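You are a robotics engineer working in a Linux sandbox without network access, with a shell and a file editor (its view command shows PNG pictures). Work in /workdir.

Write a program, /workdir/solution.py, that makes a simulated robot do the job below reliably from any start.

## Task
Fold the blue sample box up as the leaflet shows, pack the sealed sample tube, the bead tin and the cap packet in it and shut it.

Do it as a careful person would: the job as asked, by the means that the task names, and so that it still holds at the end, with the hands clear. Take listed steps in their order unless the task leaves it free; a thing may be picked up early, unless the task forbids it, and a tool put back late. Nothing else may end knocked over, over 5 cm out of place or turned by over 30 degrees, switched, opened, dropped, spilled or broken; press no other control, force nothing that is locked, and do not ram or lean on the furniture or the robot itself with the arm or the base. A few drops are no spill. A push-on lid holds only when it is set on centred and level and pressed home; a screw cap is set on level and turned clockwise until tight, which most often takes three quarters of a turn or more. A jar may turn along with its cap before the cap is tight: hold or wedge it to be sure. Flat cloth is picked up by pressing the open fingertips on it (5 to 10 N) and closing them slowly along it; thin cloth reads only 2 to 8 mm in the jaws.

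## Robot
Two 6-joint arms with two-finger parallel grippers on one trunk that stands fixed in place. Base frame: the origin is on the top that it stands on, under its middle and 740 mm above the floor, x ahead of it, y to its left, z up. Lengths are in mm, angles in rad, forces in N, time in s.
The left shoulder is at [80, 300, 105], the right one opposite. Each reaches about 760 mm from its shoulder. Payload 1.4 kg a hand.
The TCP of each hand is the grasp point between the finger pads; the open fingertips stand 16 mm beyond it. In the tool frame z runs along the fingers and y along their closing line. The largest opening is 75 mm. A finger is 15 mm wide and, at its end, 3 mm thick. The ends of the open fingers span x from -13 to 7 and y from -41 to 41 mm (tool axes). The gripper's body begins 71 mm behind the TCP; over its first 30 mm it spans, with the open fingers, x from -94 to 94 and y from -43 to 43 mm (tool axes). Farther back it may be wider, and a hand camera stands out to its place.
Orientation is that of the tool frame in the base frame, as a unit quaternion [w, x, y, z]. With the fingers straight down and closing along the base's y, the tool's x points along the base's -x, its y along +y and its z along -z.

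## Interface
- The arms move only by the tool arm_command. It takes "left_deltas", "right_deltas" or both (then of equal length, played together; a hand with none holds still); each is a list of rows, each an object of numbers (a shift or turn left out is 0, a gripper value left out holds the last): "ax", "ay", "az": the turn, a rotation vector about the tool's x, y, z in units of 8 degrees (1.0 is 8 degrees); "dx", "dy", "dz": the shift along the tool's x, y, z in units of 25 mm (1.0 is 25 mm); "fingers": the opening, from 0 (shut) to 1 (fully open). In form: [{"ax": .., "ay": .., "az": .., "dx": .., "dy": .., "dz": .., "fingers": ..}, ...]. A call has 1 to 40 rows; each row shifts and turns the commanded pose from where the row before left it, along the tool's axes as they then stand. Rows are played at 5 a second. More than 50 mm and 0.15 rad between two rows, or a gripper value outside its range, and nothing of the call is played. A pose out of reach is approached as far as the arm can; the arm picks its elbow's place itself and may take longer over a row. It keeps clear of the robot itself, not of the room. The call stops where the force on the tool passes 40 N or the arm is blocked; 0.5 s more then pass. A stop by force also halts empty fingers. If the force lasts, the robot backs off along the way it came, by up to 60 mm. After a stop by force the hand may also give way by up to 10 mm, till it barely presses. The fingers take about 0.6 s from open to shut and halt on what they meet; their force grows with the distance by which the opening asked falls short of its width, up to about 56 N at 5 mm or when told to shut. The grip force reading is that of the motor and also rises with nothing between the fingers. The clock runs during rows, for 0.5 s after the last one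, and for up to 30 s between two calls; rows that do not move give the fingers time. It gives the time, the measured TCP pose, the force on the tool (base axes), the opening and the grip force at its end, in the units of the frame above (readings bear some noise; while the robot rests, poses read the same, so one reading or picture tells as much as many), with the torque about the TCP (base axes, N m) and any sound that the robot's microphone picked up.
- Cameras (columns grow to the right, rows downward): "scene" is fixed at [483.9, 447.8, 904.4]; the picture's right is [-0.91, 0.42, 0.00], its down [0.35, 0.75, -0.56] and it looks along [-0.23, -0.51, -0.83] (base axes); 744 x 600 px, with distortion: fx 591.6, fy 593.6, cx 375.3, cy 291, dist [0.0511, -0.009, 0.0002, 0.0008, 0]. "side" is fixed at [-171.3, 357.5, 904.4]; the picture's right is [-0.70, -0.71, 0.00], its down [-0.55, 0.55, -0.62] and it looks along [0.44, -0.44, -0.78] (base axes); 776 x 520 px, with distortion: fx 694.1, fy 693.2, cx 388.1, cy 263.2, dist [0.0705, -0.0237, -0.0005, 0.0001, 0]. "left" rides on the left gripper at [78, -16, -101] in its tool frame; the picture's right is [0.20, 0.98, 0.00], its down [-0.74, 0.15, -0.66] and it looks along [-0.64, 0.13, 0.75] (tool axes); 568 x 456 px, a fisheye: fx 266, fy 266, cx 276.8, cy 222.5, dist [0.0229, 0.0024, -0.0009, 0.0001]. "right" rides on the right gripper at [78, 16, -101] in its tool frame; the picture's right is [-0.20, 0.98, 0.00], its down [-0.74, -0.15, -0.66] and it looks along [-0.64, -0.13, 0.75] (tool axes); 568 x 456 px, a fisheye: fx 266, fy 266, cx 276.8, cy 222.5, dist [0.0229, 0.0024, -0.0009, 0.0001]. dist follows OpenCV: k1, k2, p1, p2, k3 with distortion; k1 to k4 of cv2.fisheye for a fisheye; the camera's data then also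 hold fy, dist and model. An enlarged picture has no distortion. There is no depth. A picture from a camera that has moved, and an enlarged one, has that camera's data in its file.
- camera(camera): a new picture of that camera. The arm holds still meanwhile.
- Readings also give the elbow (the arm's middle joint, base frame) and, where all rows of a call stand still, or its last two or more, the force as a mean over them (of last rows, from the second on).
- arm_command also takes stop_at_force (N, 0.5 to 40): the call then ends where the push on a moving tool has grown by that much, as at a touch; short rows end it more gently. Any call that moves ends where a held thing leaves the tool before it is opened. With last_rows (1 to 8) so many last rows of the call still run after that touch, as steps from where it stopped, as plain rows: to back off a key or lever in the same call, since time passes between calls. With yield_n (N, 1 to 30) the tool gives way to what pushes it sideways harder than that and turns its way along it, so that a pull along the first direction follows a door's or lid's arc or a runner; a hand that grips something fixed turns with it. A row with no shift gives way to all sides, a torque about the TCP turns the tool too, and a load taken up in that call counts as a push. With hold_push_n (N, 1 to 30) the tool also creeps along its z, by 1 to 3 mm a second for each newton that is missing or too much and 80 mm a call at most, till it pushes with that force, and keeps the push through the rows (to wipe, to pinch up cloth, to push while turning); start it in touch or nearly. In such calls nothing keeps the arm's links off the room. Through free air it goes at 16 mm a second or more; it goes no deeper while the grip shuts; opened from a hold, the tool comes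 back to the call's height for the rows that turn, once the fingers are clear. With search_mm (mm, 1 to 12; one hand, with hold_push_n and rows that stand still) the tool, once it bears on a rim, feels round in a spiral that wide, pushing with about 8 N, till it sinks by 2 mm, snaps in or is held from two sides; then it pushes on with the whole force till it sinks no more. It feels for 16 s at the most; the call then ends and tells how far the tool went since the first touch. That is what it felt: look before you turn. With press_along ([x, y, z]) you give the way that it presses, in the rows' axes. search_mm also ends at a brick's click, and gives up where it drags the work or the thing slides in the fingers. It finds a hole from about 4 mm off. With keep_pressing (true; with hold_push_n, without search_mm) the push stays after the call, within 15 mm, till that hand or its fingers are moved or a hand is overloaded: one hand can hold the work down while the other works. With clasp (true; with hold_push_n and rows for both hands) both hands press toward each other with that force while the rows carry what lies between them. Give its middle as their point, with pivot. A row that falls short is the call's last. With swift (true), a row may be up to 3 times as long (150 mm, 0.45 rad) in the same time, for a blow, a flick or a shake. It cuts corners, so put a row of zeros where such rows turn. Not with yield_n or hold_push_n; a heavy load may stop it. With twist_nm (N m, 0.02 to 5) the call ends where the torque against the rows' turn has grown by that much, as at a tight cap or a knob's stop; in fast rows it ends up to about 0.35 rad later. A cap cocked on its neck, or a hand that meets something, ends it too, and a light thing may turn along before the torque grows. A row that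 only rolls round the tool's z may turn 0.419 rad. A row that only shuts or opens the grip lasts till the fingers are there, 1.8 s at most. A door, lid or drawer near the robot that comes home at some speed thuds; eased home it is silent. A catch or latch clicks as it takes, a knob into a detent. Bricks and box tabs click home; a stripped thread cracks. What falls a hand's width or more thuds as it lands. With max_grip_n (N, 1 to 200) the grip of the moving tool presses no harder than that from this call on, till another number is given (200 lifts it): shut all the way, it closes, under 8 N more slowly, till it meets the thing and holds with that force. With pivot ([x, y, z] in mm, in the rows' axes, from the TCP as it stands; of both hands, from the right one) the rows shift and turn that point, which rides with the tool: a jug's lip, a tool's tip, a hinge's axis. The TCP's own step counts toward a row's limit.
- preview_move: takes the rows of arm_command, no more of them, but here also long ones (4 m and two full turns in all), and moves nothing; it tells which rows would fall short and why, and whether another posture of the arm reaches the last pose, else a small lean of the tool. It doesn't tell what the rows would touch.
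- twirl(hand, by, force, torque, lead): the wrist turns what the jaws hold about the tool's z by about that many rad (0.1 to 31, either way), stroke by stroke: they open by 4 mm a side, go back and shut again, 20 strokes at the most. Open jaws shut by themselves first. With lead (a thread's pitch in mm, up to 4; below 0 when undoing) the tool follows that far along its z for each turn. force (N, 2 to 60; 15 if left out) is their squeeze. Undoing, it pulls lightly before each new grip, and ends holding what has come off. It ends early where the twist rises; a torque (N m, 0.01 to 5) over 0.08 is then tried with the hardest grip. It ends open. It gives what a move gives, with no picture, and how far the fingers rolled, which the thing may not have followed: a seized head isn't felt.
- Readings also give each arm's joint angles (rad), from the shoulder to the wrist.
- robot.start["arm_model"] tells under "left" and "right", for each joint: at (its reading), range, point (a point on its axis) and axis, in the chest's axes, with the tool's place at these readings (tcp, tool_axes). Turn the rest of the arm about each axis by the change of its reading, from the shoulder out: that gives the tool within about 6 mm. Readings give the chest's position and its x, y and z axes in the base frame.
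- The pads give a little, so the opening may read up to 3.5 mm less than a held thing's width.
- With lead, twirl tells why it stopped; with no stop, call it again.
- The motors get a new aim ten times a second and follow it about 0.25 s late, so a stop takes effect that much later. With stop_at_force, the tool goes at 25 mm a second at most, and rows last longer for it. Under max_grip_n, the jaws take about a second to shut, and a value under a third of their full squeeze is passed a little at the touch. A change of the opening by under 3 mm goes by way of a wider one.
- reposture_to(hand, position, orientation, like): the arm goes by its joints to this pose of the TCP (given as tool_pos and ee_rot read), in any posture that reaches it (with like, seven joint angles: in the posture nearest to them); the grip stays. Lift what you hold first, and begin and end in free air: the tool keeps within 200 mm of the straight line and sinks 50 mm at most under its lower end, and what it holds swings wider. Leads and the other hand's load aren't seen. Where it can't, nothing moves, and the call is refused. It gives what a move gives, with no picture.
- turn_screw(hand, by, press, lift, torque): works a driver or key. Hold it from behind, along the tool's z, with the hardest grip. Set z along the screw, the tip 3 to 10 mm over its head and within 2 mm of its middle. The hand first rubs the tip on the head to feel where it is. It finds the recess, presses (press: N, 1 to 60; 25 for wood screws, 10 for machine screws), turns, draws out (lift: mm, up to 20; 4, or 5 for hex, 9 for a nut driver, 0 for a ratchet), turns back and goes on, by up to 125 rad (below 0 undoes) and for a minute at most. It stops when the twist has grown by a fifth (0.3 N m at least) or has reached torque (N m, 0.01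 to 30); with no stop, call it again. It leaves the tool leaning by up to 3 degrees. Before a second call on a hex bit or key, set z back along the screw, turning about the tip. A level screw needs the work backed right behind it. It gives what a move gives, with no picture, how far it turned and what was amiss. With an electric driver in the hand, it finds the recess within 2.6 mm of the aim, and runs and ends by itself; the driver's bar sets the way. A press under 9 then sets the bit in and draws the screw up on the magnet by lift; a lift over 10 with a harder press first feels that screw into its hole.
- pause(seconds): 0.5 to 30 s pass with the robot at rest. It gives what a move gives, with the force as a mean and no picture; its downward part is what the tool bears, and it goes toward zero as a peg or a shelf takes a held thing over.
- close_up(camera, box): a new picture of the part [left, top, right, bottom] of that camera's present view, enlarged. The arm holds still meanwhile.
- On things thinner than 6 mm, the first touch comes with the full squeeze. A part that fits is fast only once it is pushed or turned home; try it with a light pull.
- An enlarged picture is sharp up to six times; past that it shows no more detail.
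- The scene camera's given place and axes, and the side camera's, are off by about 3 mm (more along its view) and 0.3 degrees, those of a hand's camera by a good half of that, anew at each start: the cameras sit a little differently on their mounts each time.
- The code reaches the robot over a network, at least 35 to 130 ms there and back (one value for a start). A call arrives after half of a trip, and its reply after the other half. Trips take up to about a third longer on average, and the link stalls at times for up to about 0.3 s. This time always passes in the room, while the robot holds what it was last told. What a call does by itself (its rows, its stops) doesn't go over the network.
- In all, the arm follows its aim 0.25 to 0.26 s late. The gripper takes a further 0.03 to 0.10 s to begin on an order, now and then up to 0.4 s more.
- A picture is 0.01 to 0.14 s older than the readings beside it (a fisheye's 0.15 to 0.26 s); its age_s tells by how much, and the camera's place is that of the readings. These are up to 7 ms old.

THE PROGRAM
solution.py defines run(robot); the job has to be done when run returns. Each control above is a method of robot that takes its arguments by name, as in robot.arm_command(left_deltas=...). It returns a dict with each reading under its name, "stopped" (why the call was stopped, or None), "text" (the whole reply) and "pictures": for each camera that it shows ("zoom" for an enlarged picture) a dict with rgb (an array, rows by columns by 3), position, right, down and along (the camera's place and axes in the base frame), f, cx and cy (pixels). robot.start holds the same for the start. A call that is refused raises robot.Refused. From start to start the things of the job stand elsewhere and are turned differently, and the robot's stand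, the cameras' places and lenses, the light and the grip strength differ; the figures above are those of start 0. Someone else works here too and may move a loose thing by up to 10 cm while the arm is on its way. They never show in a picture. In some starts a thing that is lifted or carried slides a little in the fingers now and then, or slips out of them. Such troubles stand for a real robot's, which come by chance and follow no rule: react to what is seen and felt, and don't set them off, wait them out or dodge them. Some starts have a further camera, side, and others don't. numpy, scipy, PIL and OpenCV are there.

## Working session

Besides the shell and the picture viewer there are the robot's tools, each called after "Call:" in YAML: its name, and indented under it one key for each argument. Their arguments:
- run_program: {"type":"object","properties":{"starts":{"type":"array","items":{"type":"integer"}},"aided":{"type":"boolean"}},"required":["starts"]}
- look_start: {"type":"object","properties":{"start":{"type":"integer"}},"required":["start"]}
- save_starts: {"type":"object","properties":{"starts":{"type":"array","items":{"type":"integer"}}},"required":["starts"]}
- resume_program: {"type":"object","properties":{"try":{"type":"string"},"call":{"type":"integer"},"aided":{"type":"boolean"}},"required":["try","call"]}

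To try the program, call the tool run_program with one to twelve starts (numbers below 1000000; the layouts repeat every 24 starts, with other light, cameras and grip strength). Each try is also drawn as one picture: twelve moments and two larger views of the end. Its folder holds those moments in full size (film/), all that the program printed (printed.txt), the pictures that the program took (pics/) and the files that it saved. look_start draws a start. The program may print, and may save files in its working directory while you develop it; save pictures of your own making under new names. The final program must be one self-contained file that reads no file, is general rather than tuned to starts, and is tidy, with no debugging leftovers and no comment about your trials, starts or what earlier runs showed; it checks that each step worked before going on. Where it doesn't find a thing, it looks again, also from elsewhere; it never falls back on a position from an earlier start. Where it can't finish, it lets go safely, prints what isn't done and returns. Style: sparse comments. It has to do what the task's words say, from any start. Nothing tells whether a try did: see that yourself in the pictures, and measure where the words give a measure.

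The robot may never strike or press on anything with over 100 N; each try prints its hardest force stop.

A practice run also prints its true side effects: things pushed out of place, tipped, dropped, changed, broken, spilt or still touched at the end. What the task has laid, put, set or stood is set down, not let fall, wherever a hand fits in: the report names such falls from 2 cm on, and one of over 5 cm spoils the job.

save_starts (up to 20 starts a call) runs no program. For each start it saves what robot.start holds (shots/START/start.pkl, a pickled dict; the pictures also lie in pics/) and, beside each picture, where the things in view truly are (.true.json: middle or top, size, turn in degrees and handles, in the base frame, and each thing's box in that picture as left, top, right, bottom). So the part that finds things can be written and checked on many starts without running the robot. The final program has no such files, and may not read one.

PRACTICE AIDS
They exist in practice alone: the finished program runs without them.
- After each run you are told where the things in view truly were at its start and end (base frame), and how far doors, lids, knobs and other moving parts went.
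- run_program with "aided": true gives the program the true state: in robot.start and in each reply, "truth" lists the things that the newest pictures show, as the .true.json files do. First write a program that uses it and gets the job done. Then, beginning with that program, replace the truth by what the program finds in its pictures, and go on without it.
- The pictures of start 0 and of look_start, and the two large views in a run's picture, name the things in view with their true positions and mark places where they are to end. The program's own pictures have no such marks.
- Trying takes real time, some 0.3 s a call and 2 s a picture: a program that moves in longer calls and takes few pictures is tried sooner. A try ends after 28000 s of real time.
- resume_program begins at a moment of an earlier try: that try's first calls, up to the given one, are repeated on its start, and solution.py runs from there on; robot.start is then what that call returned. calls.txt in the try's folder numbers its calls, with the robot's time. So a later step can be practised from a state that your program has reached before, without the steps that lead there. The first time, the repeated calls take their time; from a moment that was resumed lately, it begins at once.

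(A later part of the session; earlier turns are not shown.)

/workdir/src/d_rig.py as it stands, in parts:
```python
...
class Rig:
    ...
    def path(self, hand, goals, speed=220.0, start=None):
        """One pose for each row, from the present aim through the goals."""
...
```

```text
truly, at the end (base frame, mm): blue sample box middle [298.0, -144.0, 2.0], turned 178.0 degrees; sealed sample tube middle [293.0, -178.0, 16.0], turned 178.0 degrees; blue sample box inside top [298.0, -146.0, 3.0], turned 178.0 degrees; bead tin middle [330.0, -123.0, 13.0], turned -97.0 degrees; cap packet middle [267.0, -121.0, 13.0], turned -93.0 degrees; short black tube middle [161.0, 530.0, 63.0], turned 90.0 degrees; short silver tube middle [103.0, 530.0, 63.0], turned 90.0 degrees; blue sample box back wall middle [295.0, -214.0, 23.0], turned to 87.3 degrees (shut 90.0, open 0.0); blue sample box left back ear middle [353.0, -212.0, 23.0], turned to 89.6 degrees (shut 90.0, open 0.0); green wiping cloth middle [292.0, -668.0, 19.0], its own corners [[317.0, -737.0, 1.0], [380.0, -657.0, 19.0], [342.0, -630.0, 19.0], [229.0, -750.0, 1.0]], 28% lying open; short black tube middle [45.0, 530.0, 63.0], turned 90.0 degrees; blue sample box lid middle [297.0, -151.0, 41.0], turned to 95.6 degrees (shut 90.0, open 0.0); blue sample box left lid wing middle [373.0, -151.0, 25.0], turned to 96.3 degrees (shut 90.0, open 0.0); sample board middle [222.0, 158.0, 7.0], turned -95.0 degrees; blue sample box right lid wing middle [221.0, -146.0, 25.0], turned to 90.8 degrees (shut 90.0, open 0.0); blue sample box left side middle [379.0, -147.0, 23.0], turned to 89.7 degrees (shut 90.0, open 0.0)
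truly, parts that move: blue sample box left lid wing turns from 90 (shut) to 0 (open) degrees: 0 at the start, 0 to 165.8 on the way, 96.3 at the end; blue sample box left back ear turns from 90 (shut) to 0 (open) degrees: 0 at the start, -17.6 to 161.2 on the way, 89.6 at the end; blue sample box lid turns from 90 (shut) to 0 (open) degrees: 0 at the start, -0.2 to 95.6 on the way, 95.6 at the end; blue sample box back wall turns from 90 (shut) to 0 (open) degrees: -0 at the start, -0.5 to 90.6 on the way, 87.3 at the end; blue sample box lid flap turns from 90 (shut) to 0 (open) degrees: 0 at the start, 0 to 98.6 on the way, 83.9 at the end; blue sample box left side turns from 90 (shut) to 0 (open) degrees: 0 at the start, 0 to 142.4 on the way, 89.7 at the end; blue sample box right lid wing turns from 90 (shut) to 0 (open) degrees: 0 at the start, 0 to 157.3 on the way, 90.8 at the end; blue sample box right back ear turns from 90 (shut) to 0 (open) degrees: 0 at the start, -22.3 to 156.7 on the way, 89.5 at the end

start 114: the program ran to its end; ended at 902 s after 516 calls; force stops 1, the hardest at 40 N; side effects: none; picture: runs/086_start114/film.png
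truly, at the start (base frame, mm): blue sample box middle [168.0, -75.0, 2.0], turned 84.0 degrees; sealed sample tube middle [268.0, 271.0, 21.0], turned -23.0 degrees; blue sample box inside top [167.0, -75.0, 3.0], turned 84.0 degrees; bead tin middle [192.0, 201.0, 18.0], turned -23.0 degrees; cap packet middle [270.0, 168.0, 18.0], turned -19.0 degrees; sample board middle [249.0, 226.0, 7.0], turned -23.0 degrees; blue sample box left front ear middle [250.0, -187.0, 2.0], turned to -0.0 degrees (shut 90.0, open 0.0); blue sample box inner wall middle [308.0, -90.0, 2.0], turned to 0.0 degrees (shut 90.0, open 0.0); blue sample box wall top middle [283.0, -87.0, 2.0], turned to -0.0 degrees (shut 90.0, open 0.0); blue sample box front wall middle [259.0, -85.0, 2.0], turned to -0.0 degrees (shut 90.0, open 0.0); green wiping cloth middle [242.0, -518.0, 19.0], its own corners [[267.0, -587.0, 1.0], [330.0, -507.0, 19.0], [292.0, -480.0, 19.0], [179.0, -600.0, 1.0]], 28% lying open; blue sample box left side middle [158.0, -178.0, 2.0], turned to 0.0 degrees (shut 90.0, open 0.0); blue sample box right front ear middle [271.0, 17.0, 2.0], turned to -0.0 degrees (shut 90.0, open 0.0); blue sample box right side middle [179.0, 27.0, 2.0], turned to 0.0 degrees (shut 90.0, open 0.0); blue sample box left back ear middle [68.0, -168.0, 2.0], turned to 0.0 degrees (shut 90.0, open 0.0); blue sample box back wall middle [78.0, -66.0, 2.0], turned to -0.0 degrees (shut 90.0, open 0.0)
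truly, at the end (base frame, mm): blue sample box middle [294.0, -101.0, 2.0], turned 178.0 degrees; sealed sample tube middle [293.0, -132.0, 16.0], turned 178.0 degrees; blue sample box inside top [294.0, -102.0, 3.0], turned 178.0 degrees; bead tin middle [328.0, -79.0, 13.0], turned -26.0 degrees; cap packet middle [266.0, -74.0, 13.0], turned -92.0 degrees; green wiping cloth middle [242.0, -518.0, 19.0], its own corners [[267.0, -587.0, 1.0], [330.0, -507.0, 19.0], [292.0, -480.0, 19.0], [179.0, -600.0, 1.0]], 28% lying open; sample board middle [249.0, 226.0, 7.0], turned -23.0 degrees; blue sample box back wall middle [291.0, -171.0, 23.0], turned to 87.3 degrees (shut 90.0, open 0.0); blue sample box left back ear middle [349.0, -169.0, 23.0], turned to 89.5 degrees (shut 90.0, open 0.0); blue sample box right back ear middle [234.0, -165.0, 23.0], turned to 89.5 degrees (shut 90.0, open 0.0); yellow wiping cloth middle [8.0, -514.0, 16.0], its own corners [[98.0, -496.0, 12.0], [63.0, -422.0, 1.0], [-35.0, -432.0, 2.0], [-19.0, -614.0, 1.0]], 36% lying open; short black tube middle [111.0, 680.0, 63.0], turned 90.0 degrees; blue sample box lid middle [293.0, -108.0, 42.0], turned to 94.8 degrees (shut 90.0, open 0.0); blue sample box left lid wing middle [369.0, -108.0, 26.0], turned to 94.4 degrees (shut 90.0, open 0.0); blue sample box right lid wing middle [218.0, -103.0, 26.0], turned to 95.8 degrees (shut 90.0, open 0.0); blue sample box left side middle [375.0, -104.0, 23.0], turned to 89.5 degrees (shut 90.0, open 0.0)
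truly, parts that move: blue sample box left front ear turns from 90 (shut) to 0 (open) degrees: -0 at the start, -16.6 to 146.5 on the way, 89.5 at the end; blue sample box inner wall turns from 90 (shut) to 0 (open) degrees: 0 at the start, 0 to 108.3 on the way, 90.8 at the end; blue sample box wall top turns from 90 (shut) to 0 (open) degrees: -0 at the start, -0.1 to 115.5 on the way, 88.2 at the end; blue sample box front wall turns from 90 (shut) to 0 (open) degrees: -0 at the start, -0.2 to 98.4 on the way, 89.3 at the end; blue sample box left side turns from 90 (shut) to 0 (open) degrees: 0 at the start, 0 to 142 on the way, 89.5 at the end; blue sample box right front ear turns from 90 (shut) to 0 (open) degrees: -0 at the start, -20.8 to 145.9 on the way, 89.5 at the end; blue sample box right side turns from 90 (shut) to 0 (open) degrees: 0 at the start, 0 to 143.6 on the way, 89.5 at the end; blue sample box left back ear turns from 90 (shut) to 0 (open) degrees: 0 at the start, -16.6 to 158.5 on the way, 89.5 at the end

start 115: the program ran to its end; ended at 852 s after 455 calls; force stops 0; side effects: none; picture: runs/086_start115/film.png
truly, at the start (base frame, mm): blue sample box middle [218.0, -182.0, 2.0], turned 107.0 degrees; sealed sample tube middle [299.0, 171.0, 21.0], turned -85.0 degrees; blue sample box inside top [217.0, -182.0, 3.0], turned 107.0 degrees; bead tin middle [202.0, 205.0, 18.0], turned -85.0 degrees; cap packet middle [209.0, 121.0, 18.0], turned -81.0 degrees; blue sample box left front ear middle [337.0, -253.0, 2.0], turned to -0.0 degrees (shut 90.0, open 0.0); blue sample box left side middle [248.0, -280.0, 2.0], turned to 0.0 degrees (shut 90.0, open 0.0); blue sample box inner wall middle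 [353.0, -141.0, 2.0], turned to 0.0 degrees (shut 90.0, open 0.0); blue sample box wall top middle [329.0, -148.0, 2.0], turned to -0.0 degrees (shut 90.0, open 0.0); blue sample box front wall middle [305.0, -155.0, 2.0], turned to -0.0 degrees (shut 90.0, open 0.0); sample board middle [250.0, 167.0, 7.0], turned -85.0 degrees; blue sample box left back ear middle [162.0, -306.0, 2.0], turned to 0.0 degrees (shut 90.0, open 0.0); blue sample box right front ear middle [277.0, -56.0, 2.0], turned to -0.0 degrees (shut 90.0, open 0.0); blue sample box back wall middle [131.0, -208.0, 2.0], turned to -0.0 degrees (shut 90.0, open 0.0); blue sample box right side middle [189.0, -83.0, 2.0], turned to 0.0 degrees (shut 90.0, open 0.0); blue sample box left lid wing middle [74.0, -322.0, 2.0], turned to 0.0 degrees (shut 90.0, open 0.0)
truly, at the end (base frame, mm): blue sample box middle [291.0, -137.0, 2.0], turned 178.0 degrees; sealed sample tube middle [288.0, -172.0, 16.0], turned -2.0 degrees; blue sample box inside top [291.0, -138.0, 3.0], turned 178.0 degrees; bead tin middle [322.0, -113.0, 13.0], turned -86.0 degrees; cap packet middle [259.0, -113.0, 13.0], turned -91.0 degrees; green wiping cloth middle [242.0, -618.0, 19.0], its own corners [[267.0, -687.0, 1.0], [330.0, -607.0, 19.0], [292.0, -580.0, 19.0], [179.0, -700.0, 1.0]], 28% lying open; blue sample box back wall middle [289.0, -207.0, 23.0], turned to 87.3 degrees (shut 90.0, open 0.0); short black tube middle [111.0, 580.0, 63.0], turned 90.0 degrees; blue sample box right back ear middle [232.0, -201.0, 23.0], turned to 89.4 degrees (shut 90.0, open 0.0); sample board middle [250.0, 167.0, 7.0], turned -85.0 degrees; blue sample box lid middle [291.0, -144.0, 42.0], turned to 95.3 degrees (shut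 90.0, open 0.0); blue sample box left lid wing middle [367.0, -144.0, 25.0], turned to 93.3 degrees (shut 90.0, open 0.0); blue sample box right lid wing middle [215.0, -139.0, 25.0], turned to 94.0 degrees (shut 90.0, open 0.0); blue sample box left side middle [373.0, -139.0, 23.0], turned to 89.6 degrees (shut 90.0, open 0.0); blue sample box right side middle [209.0, -134.0, 23.0], turned to 89.6 degrees (shut 90.0, open 0.0); short black tube middle [-5.0, 580.0, 63.0], turned 90.0 degrees
truly, parts that move: blue sample box left front ear turns from 90 (shut) to 0 (open) degrees: -0 at the start, -17.5 to 146 on the way, 89.5 at the end; blue sample box left side turns from 90 (shut) to 0 (open) degrees: 0 at the start, 0 to 142.3 on the way, 89.6 at the end; blue sample box inner wall turns from 90 (shut) to 0 (open) degrees: 0 at the start, 0 to 108 on the way, 91.2 at the end; blue sample box wall top turns from 90 (shut) to 0 (open) degrees: -0 at the start, -0 to 98.5 on the way, 87.8 at the end; blue sample box front wall turns from 90 (shut) to 0 (open) degrees: -0 at the start, -0.1 to 95.3 on the way, 89.3 at the end; blue sample box left back ear turns from 90 (shut) to 0 (open) degrees: 0 at the start, -17.5 to 161.1 on the way, 89.6 at the end; blue sample box right front ear turns from 90 (shut) to 0 (open) degrees: -0 at the start, -22.2 to 144.1 on the way, 89.5 at the end; blue sample box back wall turns from 90 (shut) to 0 (open) degrees: -0 at the start, -0.4 to 90.6 on the way, 87.3 at the end

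start 117: the program ran to its end; ended at 971 s after 543 calls; force stops 3, the hardest at 40 N; side effects: none; picture: runs/086_start117/film.png
truly, at the start (base frame, mm): blue sample box middle [225.0, -154.0, 2.0], turned 123.0 degrees; sealed sample tube middle [193.0, 187.0, 21.0], turned 81.0 degrees; blue sample box inside top [224.0, -155.0, 3.0], turned 123.0 degrees; bead tin middle [281.0, 131.0, 18.0], turned 81.0 degrees; cap packet middle [294.0, 214.0, 18.0], turned 85.0 degrees; blue sample box left front ear middle [359.0, -191.0, 2.0], turned to -0.0 degrees (shut 90.0, open 0.0); blue sample box left side middle [281.0, -241.0, 2.0], turned to 0.0 degrees (shut 90.0, open 0.0); blue sample box left back ear middle [205.0, -290.0, 2.0], turned to 0.0 degrees (shut 90.0, open 0.0); sample board middle [243.0, 179.0, 7.0], turned 81.0 degrees; blue sample box front wall middle [301.0, -105.0, 2.0], turned to -0.0 degrees (shut 90.0, open 0.0); blue sample box wall top middle [322.0, -92.0, 2.0], turned to -0.0 degrees (shut 90.0, open 0.0); blue sample box inner wall middle [343.0, -78.0, 2.0], turned to 0.0 degrees (shut 90.0, open 0.0); blue sample box back wall middle [149.0, -204.0, 2.0], turned to -0.0 degrees (shut 90.0, open 0.0); blue sample box left lid wing middle [125.0, -330.0, 2.0], turned to 0.0 degrees (shut 90.0, open 0.0); blue sample box right front ear middle [247.0, -18.0, 2.0], turned to -0.0 degrees (shut 90.0, open 0.0); blue sample box lid middle [77.0, -250.0, 2.0], turned to 0.0 degrees (shut 90.0, open 0.0)
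truly, at the end (base frame, mm): blue sample box middle [299.0, -155.0, 2.0], turned 178.0 degrees; blue sample box inside top [299.0, -157.0, 3.0], turned 178.0 degrees; blue sample box back wall middle [296.0, -226.0, 23.0], turned to 87.3 degrees (shut 90.0, open 0.0); green wiping cloth middle [242.0, -618.0, 19.0], its own corners [[267.0, -687.0, 1.0], [330.0, -607.0, 19.0], [292.0, -580.0, 19.0], [179.0, -700.0, 1.0]], 28% lying open; blue sample box left back ear middle [354.0, -224.0, 23.0], turned to 89.5 degrees (shut 90.0, open 0.0); short black tube middle [111.0, 580.0, 63.0], turned 90.0 degrees; blue sample box lid middle [299.0, -163.0, 42.0], turned to 95.4 degrees (shut 90.0, open 0.0); sample board middle [243.0, 179.0, 7.0], turned 81.0 degrees; blue sample box left lid wing middle [375.0, -164.0, 25.0], turned to 92.5 degrees (shut 90.0, open 0.0); short silver tube middle [53.0, 580.0, 63.0], turned 90.0 degrees; blue sample box right lid wing middle [224.0, -157.0, 25.0], turned to 95.4 degrees (shut 90.0, open 0.0); blue sample box left side middle [381.0, -159.0, 23.0], turned to 89.6 degrees (shut 90.0, open 0.0); blue sample box right side middle [218.0, -152.0, 23.0], turned to 89.6 degrees (shut 90.0, open 0.0); blue sample box wall top middle [302.0, -89.0, 45.0], turned to 89.1 degrees (shut 90.0, open 0.0); blue sample box lid flap middle [302.0, -98.0, 21.0], turned to 84.1 degrees (shut 90.0, open 0.0); blue sample box left front ear middle [357.0, -92.0, 23.0], turned to 89.5 degrees (shut 90.0, open 0.0)
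truly, parts that move: blue sample box left front ear turns from 90 (shut) to 0 (open) degrees: -0 at the start, -18.4 to 146.6 on the way, 89.5 at the end; blue sample box left side turns from 90 (shut) to 0 (open) degrees: 0 at the start, 0 to 142.7 on the way, 89.6 at the end; blue sample box left back ear turns from 90 (shut) to 0 (open) degrees: 0 at the start, -18.4 to 159 on the way, 89.5 at the end; blue sample box front wall turns from 90 (shut) to 0 (open) degrees: -0 at the start, -0.1 to 93.4 on the way, 89.3 at the end; blue sample box wall top turns from 90 (shut) to 0 (open) degrees: -0 at the start, -0 to 100.1 on the way, 89.1 at the end; blue sample box inner wall turns from 90 (shut) to 0 (open) degrees: 0 at the start, -1.5 to 111.1 on the way, 90 at the end; blue sample box back wall turns from 90 (shut) to 0 (open) degrees: -0 at the start, -0.4 to 90.6 on the way, 87.3 at the end; blue sample box left lid wing turns from 90 (shut) to 0 (open) degrees: 0 at the start, 0 to 161 on the way, 92.5 at the end
Letting go to look again: stopped in row 5 (left hand): the force on the tool passed its limit at 40 N (the readings are from after the stop); the commanded pose is now the measured one

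start 118: the program ran to its end; ended at 925 s after 491 calls; force stops 1, the hardest at 40 N; side effects: none; picture: runs/086_start118/film.png
truly, at the start (base frame, mm): blue sample box middle [272.0, -221.0, 2.0], turned 154.0 degrees; sealed sample tube middle [275.0, 49.0, 21.0], turned -165.0 degrees; blue sample box inside top [271.0, -222.0, 3.0], turned 154.0 degrees; bead tin middle [290.0, 152.0, 18.0], turned -165.0 degrees; cap packet middle [209.0, 130.0, 18.0], turned -161.0 degrees; blue sample box left side middle [365.0, -265.0, 2.0], turned to 0.0 degrees (shut 90.0, open 0.0); blue sample box left back ear middle [326.0, -347.0, 2.0], turned to 0.0 degrees (shut 90.0, open 0.0); blue sample box left front ear middle [405.0, -182.0, 2.0], turned to -0.0 degrees (shut 90.0, open 0.0); blue sample box back wall middle [233.0, -303.0, 2.0], turned to -0.0 degrees (shut 90.0, open 0.0); blue sample box left lid wing middle [278.0, -422.0, 2.0], turned to 0.0 degrees (shut 90.0, open 0.0); blue sample box front wall middle [311.0, -139.0, 2.0], turned to -0.0 degrees (shut 90.0, open 0.0); blue sample box wall top middle [322.0, -117.0, 2.0], turned to -0.0 degrees (shut 90.0, open 0.0); blue sample box inner wall middle [332.0, -94.0, 2.0], turned to 0.0 degrees (shut 90.0, open 0.0); blue sample box lid middle [196.0, -380.0, 2.0], turned to 0.0 degrees (shut 90.0, open 0.0); sample board middle [261.0, 98.0, 7.0], turned -165.0 degrees; blue sample box right side middle [179.0, -176.0, 2.0], turned to 0.0 degrees (shut 90.0, open 0.0)
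truly, at the end (base frame, mm): blue sample box middle [339.0, -164.0, 2.0], turned 164.0 degrees; sealed sample tube middle [328.0, -189.0, 16.0], turned 163.0 degrees; blue sample box inside top [339.0, -166.0, 3.0], turned 164.0 degrees; bead tin middle [378.0, -152.0, 13.0], turned -150.0 degrees; cap packet middle [315.0, -141.0, 13.0], turned -105.0 degrees; short black tube middle [161.0, 530.0, 63.0], turned 90.0 degrees; blue sample box back wall middle [320.0, -231.0, 23.0], turned to 87.3 degrees (shut 90.0, open 0.0); blue sample box left back ear middle [376.0, -243.0, 23.0], turned to 89.8 degrees (shut 90.0, open 0.0); blue sample box right back ear middle [266.0, -211.0, 23.0], turned to 89.7 degrees (shut 90.0, open 0.0); blue sample box lid middle [337.0, -171.0, 42.0], turned to 94.9 degrees (shut 90.0, open 0.0); green wiping cloth middle [292.0, -668.0, 19.0], its own corners [[317.0, -737.0, 1.0], [380.0, -657.0, 19.0], [342.0, -630.0, 19.0], [229.0, -750.0, 1.0]], 28% lying open; blue sample box left lid wing middle [410.0, -190.0, 26.0], turned to 96.2 degrees (shut 90.0, open 0.0); blue sample box left side middle [418.0, -187.0, 23.0], turned to 89.5 degrees (shut 90.0, open 0.0); short black tube middle [45.0, 530.0, 63.0], turned 90.0 degrees; blue sample box right lid wing middle [266.0, -148.0, 26.0], turned to 95.7 degrees (shut 90.0, open 0.0); blue sample box right side middle [261.0, -141.0, 23.0], turned to 89.5 degrees (shut 90.0, open 0.0)
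truly, parts that move: blue sample box left side turns from 90 (shut) to 0 (open) degrees: 0 at the start, 0 to 146 on the way, 89.5 at the end; blue sample box left back ear turns from 90 (shut) to 0 (open) degrees: 0 at the start, -21.4 to 159.3 on the way, 89.8 at the end; blue sample box left front ear turns from 90 (shut) to 0 (open) degrees: -0 at the start, -21 to 143.7 on the way, 89.5 at the end; blue sample box back wall turns from 90 (shut) to 0 (open) degrees: -0 at the start, -0.3 to 90.6 on the way, 87.3 at the end; blue sample box left lid wing turns from 90 (shut) to 0 (open) degrees: 0 at the start, 0 to 166.2 on the way, 96.2 at the end; blue sample box front wall turns from 90 (shut) to 0 (open) degrees: -0 at the start, -0.3 to 93.3 on the way, 89.4 at the end; blue sample box wall top turns from 90 (shut) to 0 (open) degrees: -0 at the start, -0 to 109.9 on the way, 81.9 at the end; blue sample box inner wall turns from 90 (shut) to 0 (open) degrees: 0 at the start, -1 to 99.7 on the way, 97.1 at the end

start 119: the program ran to its end; ended at 1151 s after 623 calls; force stops 4, the hardest at 56 N; side effects: none; picture: runs/086_start119/film.png
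truly, at the start (base frame, mm): blue sample box middle [210.0, -111.0, 2.0], turned 76.0 degrees; sealed sample tube middle [236.0, 174.0, 21.0], turned 98.0 degrees; blue sample box inside top [208.0, -111.0, 3.0], turned 76.0 degrees; bead tin middle [335.0, 146.0, 18.0], turned 98.0 degrees; cap packet middle [323.0, 229.0, 18.0], turned 102.0 degrees; blue sample box left front ear middle [276.0, -233.0, 2.0], turned to -0.0 degrees (shut 90.0, open 0.0); sample board middle [285.0, 181.0, 7.0], turned 98.0 degrees; blue sample box inner wall middle [346.0, -144.0, 2.0], turned to 0.0 degrees (shut 90.0, open 0.0); blue sample box wall top middle [323.0, -138.0, 2.0], turned to -0.0 degrees (shut 90.0, open 0.0); blue sample box front wall middle [298.0, -133.0, 2.0], turned to -0.0 degrees (shut 90.0, open 0.0); blue sample box left side middle [186.0, -211.0, 2.0], turned to 0.0 degrees (shut 90.0, open 0.0); blue sample box right front ear middle [325.0, -33.0, 2.0], turned to -0.0 degrees (shut 90.0, open 0.0); green wiping cloth middle [292.0, -568.0, 19.0], its own corners [[317.0, -637.0, 1.0], [380.0, -557.0, 19.0], [342.0, -530.0, 19.0], [229.0, -650.0, 1.0]], 28% lying open; blue sample box left back ear middle [98.0, -190.0, 2.0], turned to 0.0 degrees (shut 90.0, open 0.0); blue sample box right side middle [234.0, -11.0, 2.0], turned to 0.0 degrees (shut 90.0, open 0.0); blue sample box back wall middle [122.0, -90.0, 2.0], turned to -0.0 degrees (shut 90.0, open 0.0)
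truly, at the end (base frame, mm): blue sample box middle [306.0, -145.0, 2.0], turned 173.0 degrees; blue sample box inside top [306.0, -147.0, 3.0], turned 173.0 degrees; green wiping cloth middle [292.0, -568.0, 19.0], its own corners [[317.0, -637.0, 1.0], [380.0, -557.0, 19.0], [342.0, -530.0, 19.0], [229.0, -650.0, 1.0]], 28% lying open; blue sample box back wall middle [298.0, -215.0, 23.0], turned to 87.2 degrees (shut 90.0, open 0.0); blue sample box left back ear middle [355.0, -218.0, 23.0], turned to 89.4 degrees (shut 90.0, open 0.0); blue sample box right back ear middle [242.0, -204.0, 23.0], turned to 89.5 degrees (shut 90.0, open 0.0); short black tube middle [161.0, 630.0, 63.0], turned 90.0 degrees; sample board middle [285.0, 181.0, 7.0], turned 98.0 degrees; blue sample box lid middle [306.0, -152.0, 42.0], turned to 95.1 degrees (shut 90.0, open 0.0); short silver tube middle [103.0, 630.0, 63.0], turned 90.0 degrees; blue sample box left lid wing middle [383.0, -159.0, 26.0], turned to 87.5 degrees (shut 90.0, open 0.0); blue sample box left side middle [387.0, -155.0, 23.0], turned to 89.9 degrees (shut 90.0, open 0.0); yellow wiping cloth middle [58.0, -564.0, 16.0], its own corners [[148.0, -546.0, 12.0], [113.0, -472.0, 1.0], [15.0, -482.0, 2.0], [31.0, -664.0, 1.0]], 36% lying open; blue sample box right lid wing middle [230.0, -142.0, 26.0], turned to 93.9 degrees (shut 90.0, open 0.0); blue sample box right side middle [225.0, -136.0, 23.0], turned to 89.6 degrees (shut 90.0, open 0.0); short black tube middle [45.0, 630.0, 63.0], turned 90.0 degrees
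truly, parts that move: blue sample box left front ear turns from 90 (shut) to 0 (open) degrees: -0 at the start, -18.7 to 146.7 on the way, 89.5 at the end; blue sample box inner wall turns from 90 (shut) to 0 (open) degrees: 0 at the start, -1.2 to 97.2 on the way, 90 at the end; blue sample box wall top turns from 90 (shut) to 0 (open) degrees: -0 at the start, -0 to 124.4 on the way, 89.2 at the end; blue sample box front wall turns from 90 (shut) to 0 (open) degrees: -0 at the start, -0.3 to 91.8 on the way, 89.3 at the end; blue sample box left side turns from 90 (shut) to 0 (open) degrees: 0 at the start, 0 to 142.8 on the way, 89.9 at the end; blue sample box right front ear turns from 90 (shut) to 0 (open) degrees: -0 at the start, -17.1 to 148.2 on the way, 89.5 at the end; blue sample box left back ear turns from 90 (shut) to 0 (open) degrees: 0 at the start, -18.6 to 161.7 on the way, 89.4 at the end; blue sample box right side turns from 90 (shut) to 0 (open) degrees: 0 at the start, 0 to 144.3 on the way, 89.6 at the end
Letting go to look again: stopped in row 22 (right hand): the force on the tool passed its limit at 56 N (the readings are from after the stop); the commanded pose is now the measured one
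Letting go to look again: the box is not to be seen
Letting go to look again: the box is not to be seen

start 121: the program ran to its end; ended at 945 s after 517 calls; force stops 3, the hardest at 51 N; side effects: none; picture: runs/086_start121/film.png
truly, at the start (base frame, mm): blue sample box middle [244.0, 209.0, 2.0], turned 14.0 degrees; sealed sample tube middle [257.0, -151.0, 21.0], turned -170.0 degrees; blue sample box inside top [244.0, 210.0, 3.0], turned 14.0 degrees; bead tin middle [281.0, -49.0, 18.0], turned -170.0 degrees; cap packet middle [199.0, -65.0, 18.0], turned -166.0 degrees; blue sample box right back ear middle [322.0, 322.0, 2.0], turned to 0.0 degrees (shut 90.0, open 0.0); blue sample box right side middle [344.0, 234.0, 2.0], turned to 0.0 degrees (shut 90.0, open 0.0); blue sample box right lid wing middle [290.0, 405.0, 2.0], turned to 0.0 degrees (shut 90.0, open 0.0); blue sample box right front ear middle [367.0, 144.0, 2.0], turned to -0.0 degrees (shut 90.0, open 0.0); blue sample box back wall middle [222.0, 297.0, 2.0], turned to -0.0 degrees (shut 90.0, open 0.0); blue sample box lid middle [201.0, 380.0, 2.0], turned to 0.0 degrees (shut 90.0, open 0.0); blue sample box front wall middle [267.0, 121.0, 2.0], turned to -0.0 degrees (shut 90.0, open 0.0); blue sample box wall top middle [273.0, 97.0, 2.0], turned to -0.0 degrees (shut 90.0, open 0.0); box leaflet middle [577.0, 93.0, 133.0], turned -88.0 degrees; sample board middle [248.0, -101.0, 7.0], turned -170.0 degrees; blue sample box inner wall middle [279.0, 73.0, 2.0], turned to 0.0 degrees (shut 90.0, open 0.0)
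truly, at the end (base frame, mm): blue sample box middle [327.0, 126.0, 2.0], turned 4.0 degrees; sealed sample tube middle [328.0, 157.0, 16.0], turned 4.0 degrees; blue sample box inside top [327.0, 128.0, 3.0], turned 4.0 degrees; bead tin middle [298.0, 104.0, 13.0], turned 105.0 degrees; cap packet middle [362.0, 106.0, 13.0], turned -85.0 degrees; yellow wiping cloth middle [342.0, 564.0, 16.0], its own corners [[252.0, 546.0, 12.0], [284.0, 472.0, 1.0], [390.0, 480.0, 2.0], [369.0, 664.0, 1.0]], 35% lying open; short silver tube middle [297.0, -630.0, 63.0], turned -90.0 degrees; short black tube middle [355.0, -630.0, 63.0], turned -90.0 degrees; short black tube middle [239.0, -630.0, 63.0], turned -90.0 degrees; short black tube middle [413.0, -630.0, 63.0], turned -90.0 degrees; blue sample box back wall middle [321.0, 196.0, 23.0], turned to 87.3 degrees (shut 90.0, open 0.0); blue sample box left back ear middle [265.0, 188.0, 23.0], turned to 89.6 degrees (shut 90.0, open 0.0); blue sample box right back ear middle [379.0, 196.0, 23.0], turned to 89.6 degrees (shut 90.0, open 0.0); green wiping cloth middle [108.0, 568.0, 19.0], its own corners [[83.0, 637.0, 1.0], [20.0, 557.0, 19.0], [58.0, 530.0, 19.0], [171.0, 650.0, 1.0]], 28% lying open; short black tube middle [471.0, -630.0, 63.0], turned -90.0 degrees; blue sample box lid middle [326.0, 133.0, 42.0], turned to 95.1 degrees (shut 90.0, open 0.0)
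truly, parts that move: blue sample box right back ear turns from 90 (shut) to 0 (open) degrees: 0 at the start, -21.5 to 162.4 on the way, 89.6 at the end; blue sample box right side turns from 90 (shut) to 0 (open) degrees: 0 at the start, 0 to 144.6 on the way, 89.5 at the end; blue sample box right lid wing turns from 90 (shut) to 0 (open) degrees: 0 at the start, 0 to 163.4 on the way, 95 at the end; blue sample box right front ear turns from 90 (shut) to 0 (open) degrees: -0 at the start, -21.5 to 121.2 on the way, 89.5 at the end; blue sample box back wall turns from 90 (shut) to 0 (open) degrees: -0 at the start, -0.3 to 90.6 on the way, 87.3 at the end; blue sample box lid turns from 90 (shut) to 0 (open) degrees: 0 at the start, -0.2 to 95.1 on the way, 95.1 at the end; blue sample box front wall turns from 90 (shut) to 0 (open) degrees: -0 at the start, -0.2 to 97 on the way, 89.3 at the end; blue sample box wall top turns from 90 (shut) to 0 (open) degrees: -0 at the start, -0 to 136.8 on the way, 86.8 at the end

start 122: the program ran to its end; ended at 950 s after 527 calls; force stops 1, the hardest at 40 N; side effects: none; picture: runs/086_start122/film.png
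truly, at the start (base frame, mm): blue sample box middle [295.0, -228.0, 2.0], turned 81.0 degrees; sealed sample tube middle [338.0, 226.0, 21.0], turned -49.0 degrees; blue sample box inside top [294.0, -227.0, 3.0], turned 81.0 degrees; bead tin middle [239.0, 196.0, 18.0], turned -49.0 degrees; cap packet middle [295.0, 132.0, 18.0], turned -45.0 degrees; blue sample box left front ear middle [371.0, -344.0, 2.0], turned to -0.0 degrees (shut 90.0, open 0.0); blue sample box wall top middle [410.0, -245.0, 2.0], turned to -0.0 degrees (shut 90.0, open 0.0); blue sample box front wall middle [385.0, -242.0, 2.0], turned to -0.0 degrees (shut 90.0, open 0.0); blue sample box inner wall middle [434.0, -249.0, 2.0], turned to 0.0 degrees (shut 90.0, open 0.0); blue sample box left side middle [280.0, -330.0, 2.0], turned to 0.0 degrees (shut 90.0, open 0.0); sample board middle [301.0, 194.0, 7.0], turned -49.0 degrees; blue sample box right front ear middle [403.0, -140.0, 2.0], turned to -0.0 degrees (shut 90.0, open 0.0); blue sample box right side middle [311.0, -126.0, 2.0], turned to 0.0 degrees (shut 90.0, open 0.0); blue sample box left back ear middle [191.0, -316.0, 2.0], turned to 0.0 degrees (shut 90.0, open 0.0); blue sample box back wall middle [206.0, -214.0, 2.0], turned to -0.0 degrees (shut 90.0, open 0.0); blue sample box right back ear middle [222.0, -112.0, 2.0], turned to 0.0 degrees (shut 90.0, open 0.0)
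truly, at the end (base frame, mm): blue sample box middle [323.0, -123.0, 2.0], turned 175.0 degrees; sealed sample tube middle [316.0, -154.0, 16.0], turned 175.0 degrees; blue sample box inside top [322.0, -125.0, 3.0], turned 175.0 degrees; bead tin middle [357.0, -105.0, 13.0], turned -174.0 degrees; cap packet middle [294.0, -99.0, 13.0], turned -94.0 degrees; short black tube middle [161.0, 530.0, 63.0], turned 90.0 degrees; short silver tube middle [103.0, 530.0, 63.0], turned 90.0 degrees; blue sample box back wall middle [317.0, -193.0, 23.0], turned to 87.3 degrees (shut 90.0, open 0.0); blue sample box right back ear middle [260.0, -184.0, 23.0], turned to 89.5 degrees (shut 90.0, open 0.0); blue sample box left back ear middle [374.0, -194.0, 23.0], turned to 89.5 degrees (shut 90.0, open 0.0); sample board middle [301.0, 194.0, 7.0], turned -49.0 degrees; green wiping cloth middle [292.0, -668.0, 19.0], its own corners [[317.0, -737.0, 1.0], [380.0, -657.0, 19.0], [342.0, -630.0, 19.0], [229.0, -750.0, 1.0]], 28% lying open; short black tube middle [45.0, 530.0, 63.0], turned 90.0 degrees; blue sample box lid middle [322.0, -130.0, 42.0], turned to 94.7 degrees (shut 90.0, open 0.0); blue sample box right lid wing middle [247.0, -121.0, 26.0], turned to 96.6 degrees (shut 90.0, open 0.0); blue sample box left lid wing middle [397.0, -134.0, 26.0], turned to 95.4 degrees (shut 90.0, open 0.0)
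truly, parts that move: blue sample box left front ear turns from 90 (shut) to 0 (open) degrees: -0 at the start, -17.2 to 150.7 on the way, 89.5 at the end; blue sample box wall top turns from 90 (shut) to 0 (open) degrees: -0 at the start, -0.1 to 107.3 on the way, 87.9 at the end; blue sample box front wall turns from 90 (shut) to 0 (open) degrees: -0 at the start, -0.2 to 95.4 on the way, 89.3 at the end; blue sample box inner wall turns from 90 (shut) to 0 (open) degrees: 0 at the start, 0 to 109.8 on the way, 91.2 at the end; blue sample box left side turns from 90 (shut) to 0 (open) degrees: 0 at the start, 0 to 142.2 on the way, 89.4 at the end; blue sample box right front ear turns from 90 (shut) to 0 (open) degrees: -0 at the start, -30.2 to 145.2 on the way, 89.5 at the end; blue sample box right side turns from 90 (shut) to 0 (open) degrees: 0 at the start, 0 to 149.4 on the way, 89.4 at the end; blue sample box left back ear turns from 90 (shut) to 0 (open) degrees: 0 at the start, -17.2 to 160.4 on the way, 89.5 at the end

start 125: the program ran to its end; ended at 850 s after 462 calls; force stops 1, the hardest at 40 N; side effects: none; picture: runs/086_start125/film.png
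truly, at the start (base frame, mm): blue sample box middle [236.0, -178.0, 2.0], turned 96.0 degrees; sealed sample tube middle [308.0, 148.0, 21.0], turned -75.0 degrees; blue sample box inside top [234.0, -178.0, 3.0], turned 96.0 degrees; bead tin middle [206.0, 165.0, 18.0], turned -75.0 degrees; cap packet middle [228.0, 84.0, 18.0], turned -71.0 degrees; blue sample box left front ear middle [339.0, -270.0, 2.0], turned to -0.0 degrees (shut 90.0, open 0.0); blue sample box inner wall middle [375.0, -162.0, 2.0], turned to 0.0 degrees (shut 90.0, open 0.0); blue sample box wall top middle [351.0, -165.0, 2.0], turned to -0.0 degrees (shut 90.0, open 0.0); blue sample box front wall middle [326.0, -168.0, 2.0], turned to -0.0 degrees (shut 90.0, open 0.0); blue sample box left side middle [247.0, -280.0, 2.0], turned to 0.0 degrees (shut 90.0, open 0.0); sample board middle [261.0, 136.0, 7.0], turned -75.0 degrees; blue sample box left back ear middle [158.0, -290.0, 2.0], turned to 0.0 degrees (shut 90.0, open 0.0); blue sample box right front ear middle [317.0, -65.0, 2.0], turned to -0.0 degrees (shut 90.0, open 0.0); blue sample box back wall middle [146.0, -188.0, 2.0], turned to -0.0 degrees (shut 90.0, open 0.0); blue sample box right side middle [224.0, -75.0, 2.0], turned to 0.0 degrees (shut 90.0, open 0.0); blue sample box left lid wing middle [68.0, -290.0, 2.0], turned to 0.0 degrees (shut 90.0, open 0.0)
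truly, at the end (base frame, mm): blue sample box middle [306.0, -163.0, 2.0], turned 179.0 degrees; sealed sample tube middle [306.0, -194.0, 16.0], turned -1.0 degrees; blue sample box inside top [306.0, -164.0, 3.0], turned 179.0 degrees; bead tin middle [338.0, -145.0, 13.0], turned -106.0 degrees; cap packet middle [276.0, -141.0, 13.0], turned -91.0 degrees; short black tube middle [161.0, 580.0, 63.0], turned 90.0 degrees; blue sample box back wall middle [305.0, -233.0, 23.0], turned to 87.4 degrees (shut 90.0, open 0.0); green wiping cloth middle [292.0, -618.0, 19.0], its own corners [[317.0, -687.0, 1.0], [380.0, -607.0, 19.0], [342.0, -580.0, 19.0], [229.0, -700.0, 1.0]], 28% lying open; blue sample box left back ear middle [362.0, -229.0, 23.0], turned to 89.9 degrees (shut 90.0, open 0.0); short silver tube middle [103.0, 580.0, 63.0], turned 90.0 degrees; blue sample box lid middle [306.0, -170.0, 41.0], turned to 95.6 degrees (shut 90.0, open 0.0); blue sample box left lid wing middle [382.0, -169.0, 25.0], turned to 95.1 degrees (shut 90.0, open 0.0); blue sample box right side middle [224.0, -161.0, 23.0], turned to 89.6 degrees (shut 90.0, open 0.0); blue sample box left side middle [388.0, -164.0, 23.0], turned to 89.6 degrees (shut 90.0, open 0.0); short black tube middle [45.0, 580.0, 63.0], turned 90.0 degrees; sample board middle [260.0, 136.0, 7.0], turned -75.0 degrees
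truly, parts that move: blue sample box left front ear turns from 90 (shut) to 0 (open) degrees: -0 at the start, -15.2 to 149.3 on the way, 89.5 at the end; blue sample box inner wall turns from 90 (shut) to 0 (open) degrees: 0 at the start, -1.2 to 107.9 on the way, 96.8 at the end; blue sample box wall top turns from 90 (shut) to 0 (open) degrees: -0 at the start, -0.1 to 101.6 on the way, 82.1 at the end; blue sample box front wall turns from 90 (shut) to 0 (open) degrees: -0 at the start, -0.2 to 95.7 on the way, 89.4 at the end; blue sample box left side turns from 90 (shut) to 0 (open) degrees: 0 at the start, 0 to 141.6 on the way, 89.6 at the end; blue sample box left back ear turns from 90 (shut) to 0 (open) degrees: 0 at the start, -15.2 to 161.2 on the way, 89.9 at the end; blue sample box right front ear turns from 90 (shut) to 0 (open) degrees: -0 at the start, -21.9 to 146.9 on the way, 89.5 at the end; blue sample box back wall turns from 90 (shut) to 0 (open) degrees: -0 at the start, -0.4 to 90.7 on the way, 87.4 at the end

start 126: the program ran to its end; ended at 858 s after 475 calls; force stops 2, the hardest at 40 N; side effects: none; picture: runs/086_start126/film.png
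truly, at the start (base frame, mm): blue sample box middle [203.0, -123.0, 2.0], turned 168.0 degrees; sealed sample tube middle [274.0, 372.0, 21.0], turned 9.0 degrees; blue sample box inside top [203.0, -125.0, 3.0], turned 168.0 degrees; bead tin middle [247.0, 271.0, 18.0], turned 9.0 degrees; cap packet middle [330.0, 284.0, 18.0], turned 13.0 degrees; sample board middle [282.0, 322.0, 7.0], turned 9.0 degrees; blue sample box left back ear middle [284.0, -233.0, 2.0], turned to 0.0 degrees (shut 90.0, open 0.0); blue sample box left lid wing middle [256.0, -318.0, 2.0], turned to 0.0 degrees (shut 90.0, open 0.0); blue sample box left side middle [304.0, -145.0, 2.0], turned to 0.0 degrees (shut 90.0, open 0.0); blue sample box back wall middle [184.0, -212.0, 2.0], turned to -0.0 degrees (shut 90.0, open 0.0); blue sample box lid middle [166.0, -295.0, 2.0], turned to 0.0 degrees (shut 90.0, open 0.0); blue sample box left front ear middle [323.0, -54.0, 2.0], turned to -0.0 degrees (shut 90.0, open 0.0); green wiping cloth middle [242.0, -518.0, 19.0], its own corners [[267.0, -587.0, 1.0], [330.0, -507.0, 19.0], [292.0, -480.0, 19.0], [179.0, -600.0, 1.0]], 28% lying open; blue sample box lid flap middle [148.0, -374.0, 2.0], turned to 0.0 degrees (shut 90.0, open 0.0); blue sample box front wall middle [222.0, -34.0, 2.0], turned to -0.0 degrees (shut 90.0, open 0.0); blue sample box right lid wing middle [74.0, -278.0, 2.0], turned to 0.0 degrees (shut 90.0, open 0.0)
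truly, at the end (base frame, mm): blue sample box middle [311.0, -110.0, 2.0], turned 178.0 degrees; blue sample box inside top [311.0, -112.0, 3.0], turned 178.0 degrees; bead tin middle [343.0, -87.0, 13.0], turned -23.0 degrees; green wiping cloth middle [242.0, -518.0, 19.0], its own corners [[267.0, -587.0, 1.0], [330.0, -507.0, 19.0], [292.0, -480.0, 19.0], [179.0, -600.0, 1.0]], 28% lying open; sample board middle [281.0, 323.0, 7.0], turned 9.0 degrees; blue sample box back wall middle [309.0, -181.0, 23.0], turned to 87.3 degrees (shut 90.0, open 0.0); blue sample box right back ear middle [252.0, -174.0, 23.0], turned to 89.5 degrees (shut 90.0, open 0.0); yellow wiping cloth middle [8.0, -514.0, 16.0], its own corners [[98.0, -496.0, 12.0], [63.0, -422.0, 1.0], [-35.0, -432.0, 2.0], [-19.0, -614.0, 1.0]], 36% lying open; blue sample box lid middle [311.0, -117.0, 41.0], turned to 95.4 degrees (shut 90.0, open 0.0); blue sample box right lid wing middle [236.0, -113.0, 25.0], turned to 96.0 degrees (shut 90.0, open 0.0); blue sample box left lid wing middle [386.0, -118.0, 25.0], turned to 96.2 degrees (shut 90.0, open 0.0); blue sample box right side middle [230.0, -108.0, 23.0], turned to 89.7 degrees (shut 90.0, open 0.0); blue sample box left side middle [393.0, -113.0, 23.0], turned to 89.7 degrees (shut 90.0, open 0.0); blue sample box wall top middle [313.0, -44.0, 45.0], turned to 87.5 degrees (shut 90.0, open 0.0); blue sample box lid flap middle [313.0, -52.0, 21.0], turned to 82.3 degrees (shut 90.0, open 0.0); blue sample box inner wall middle [313.0, -48.0, 24.0], turned to 93.1 degrees (shut 90.0, open 0.0)
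truly, parts that move: blue sample box left back ear turns from 90 (shut) to 0 (open) degrees: 0 at the start, -24.1 to 155.9 on the way, 89.5 at the end; blue sample box left lid wing turns from 90 (shut) to 0 (open) degrees: 0 at the start, 0 to 166.1 on the way, 96.2 at the end; blue sample box left side turns from 90 (shut) to 0 (open) degrees: 0 at the start, 0 to 144.9 on the way, 89.7 at the end; blue sample box back wall turns from 90 (shut) to 0 (open) degrees: -0 at the start, -0.6 to 91.1 on the way, 87.3 at the end; blue sample box lid turns from 90 (shut) to 0 (open) degrees: 0 at the start, -0.1 to 95.4 on the way, 95.4 at the end; blue sample box left front ear turns from 90 (shut) to 0 (open) degrees: -0 at the start, -24.2 to 147.3 on the way, 89.5 at the end; blue sample box lid flap turns from 90 (shut) to 0 (open) degrees: 0 at the start, 0 to 96.5 on the way, 82.3 at the end; blue sample box front wall turns from 90 (shut) to 0 (open) degrees: -0 at the start, -0.2 to 96.8 on the way, 89.4 at the end
```

```bash
cd /workdir && cat src/[a-z]_*.py | cmp - solution.py && cmp solution.py runs/086_start109/solution.py && echo same; wc -c runs/086_*/printed.txt; ls runs/086_start109/film; for s in 109 117 119 126; do ls runs/086_start$s/pics/*.png | tail -14 | xargs -n1 basename | tr '\n' ' '; echo; done
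```

```text
same
372 runs/086_start109/printed.txt
 59 runs/086_start112/printed.txt
  0 runs/086_start113/printed.txt
  0 runs/086_start114/printed.txt
  0 runs/086_start115/printed.txt
186 runs/086_start117/printed.txt
  0 runs/086_start118/printed.txt
292 runs/086_start119/printed.txt
  0 runs/086_start121/printed.txt
  0 runs/086_start122/printed.txt
  0 runs/086_start125/printed.txt
  0 runs/086_start126/printed.txt
909 total
00_0s.png
01_27s.png
02_67s.png
03_118s.png
04_173s.png
05_254s.png
06_355s.png
07_495s.png
08_644s.png
09_797s.png
10_895s.png
11_936s.png
529_side.png 534_left.png 537_right.png 538_left.png 539_scene.png 540_side.png 549_right.png 550_left.png 551_zoom.png 552_zoom.png 553_scene.png 554_side.png 555_scene.png 556_side.png 
565_scene.png 566_side.png 569_right.png 570_left.png 571_scene.png 572_side.png 581_right.png 582_left.png 583_zoom.png 584_zoom.png 585_scene.png 586_side.png 587_scene.png 588_side.png 
648_side.png 654_right.png 655_zoom.png 656_zoom.png 657_scene.png 658_side.png 661_right.png 662_left.png 663_scene.png 664_side.png 673_right.png 674_left.png 675_zoom.png 676_zoom.png 
485_zoom.png 491_left.png 494_left.png 499_left.png 500_zoom.png 501_scene.png 502_side.png 507_left.png 510_right.png 511_left.png 520_right.png 521_left.png 522_zoom.png 523_zoom.png 
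```

View /workdir/runs/086_start119/film.png

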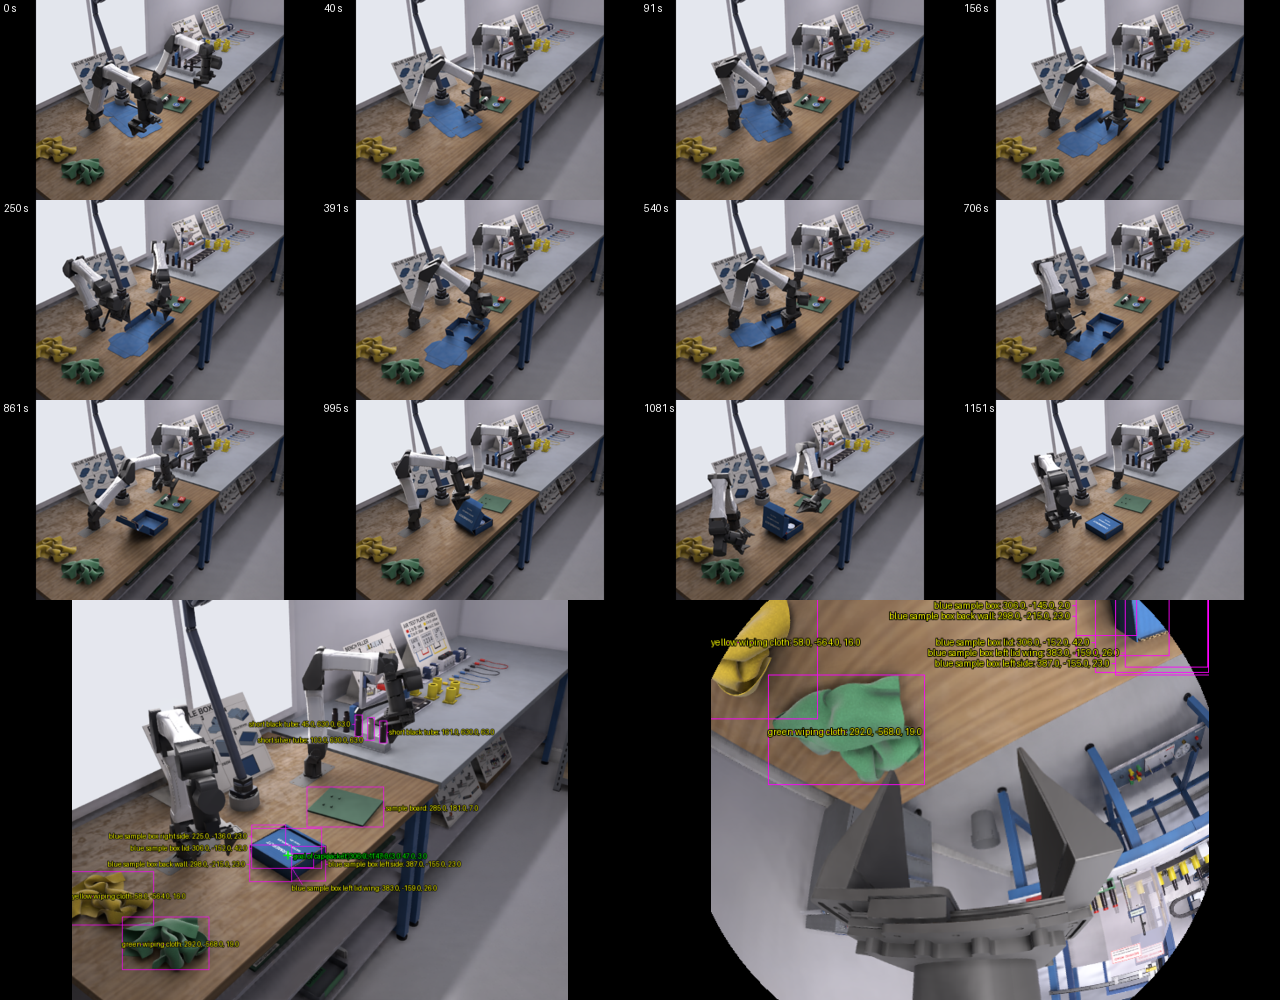

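```bash
cd /workdir && python - <<'E'
import glob,cv2,numpy as np,os
def tile(f,t,w=320,h=256):
    im=cv2.resize(cv2.imread(f),(w,h),interpolation=cv2.INTER_AREA); cv2.putText(im,t,(4,18),0,0.55,(0,255,255),2); return im
pre,end=[],[]
for d in sorted(glob.glob('runs/086_start*')):
    fs=sorted(glob.glob(d+'/pics/*.png'))
    num=lambda f:int(os.path.basename(f).split('_')[0])
    hands=[f for f in fs if f.endswith(('left.png','right.png'))]
    # hand pictures: the last two follow the shutting, the two before those precede it, the one before follows the last set-down
    pre.append(tile(hands[-5],d[-3:]+' '+os.path.basename(hands[-5])[:-4]))
    end.append(tile([f for f in fs if 'zoom' in f][-2],d[-3:]))
for n,ims in (('pre',pre),('end',end)):
    cv2.imwrite(f'tmp/{n}.png',np.vstack([np.hstack(ims[i:i+4]) for i in (0,4,8)]))
E
```

```text
(no output)
```

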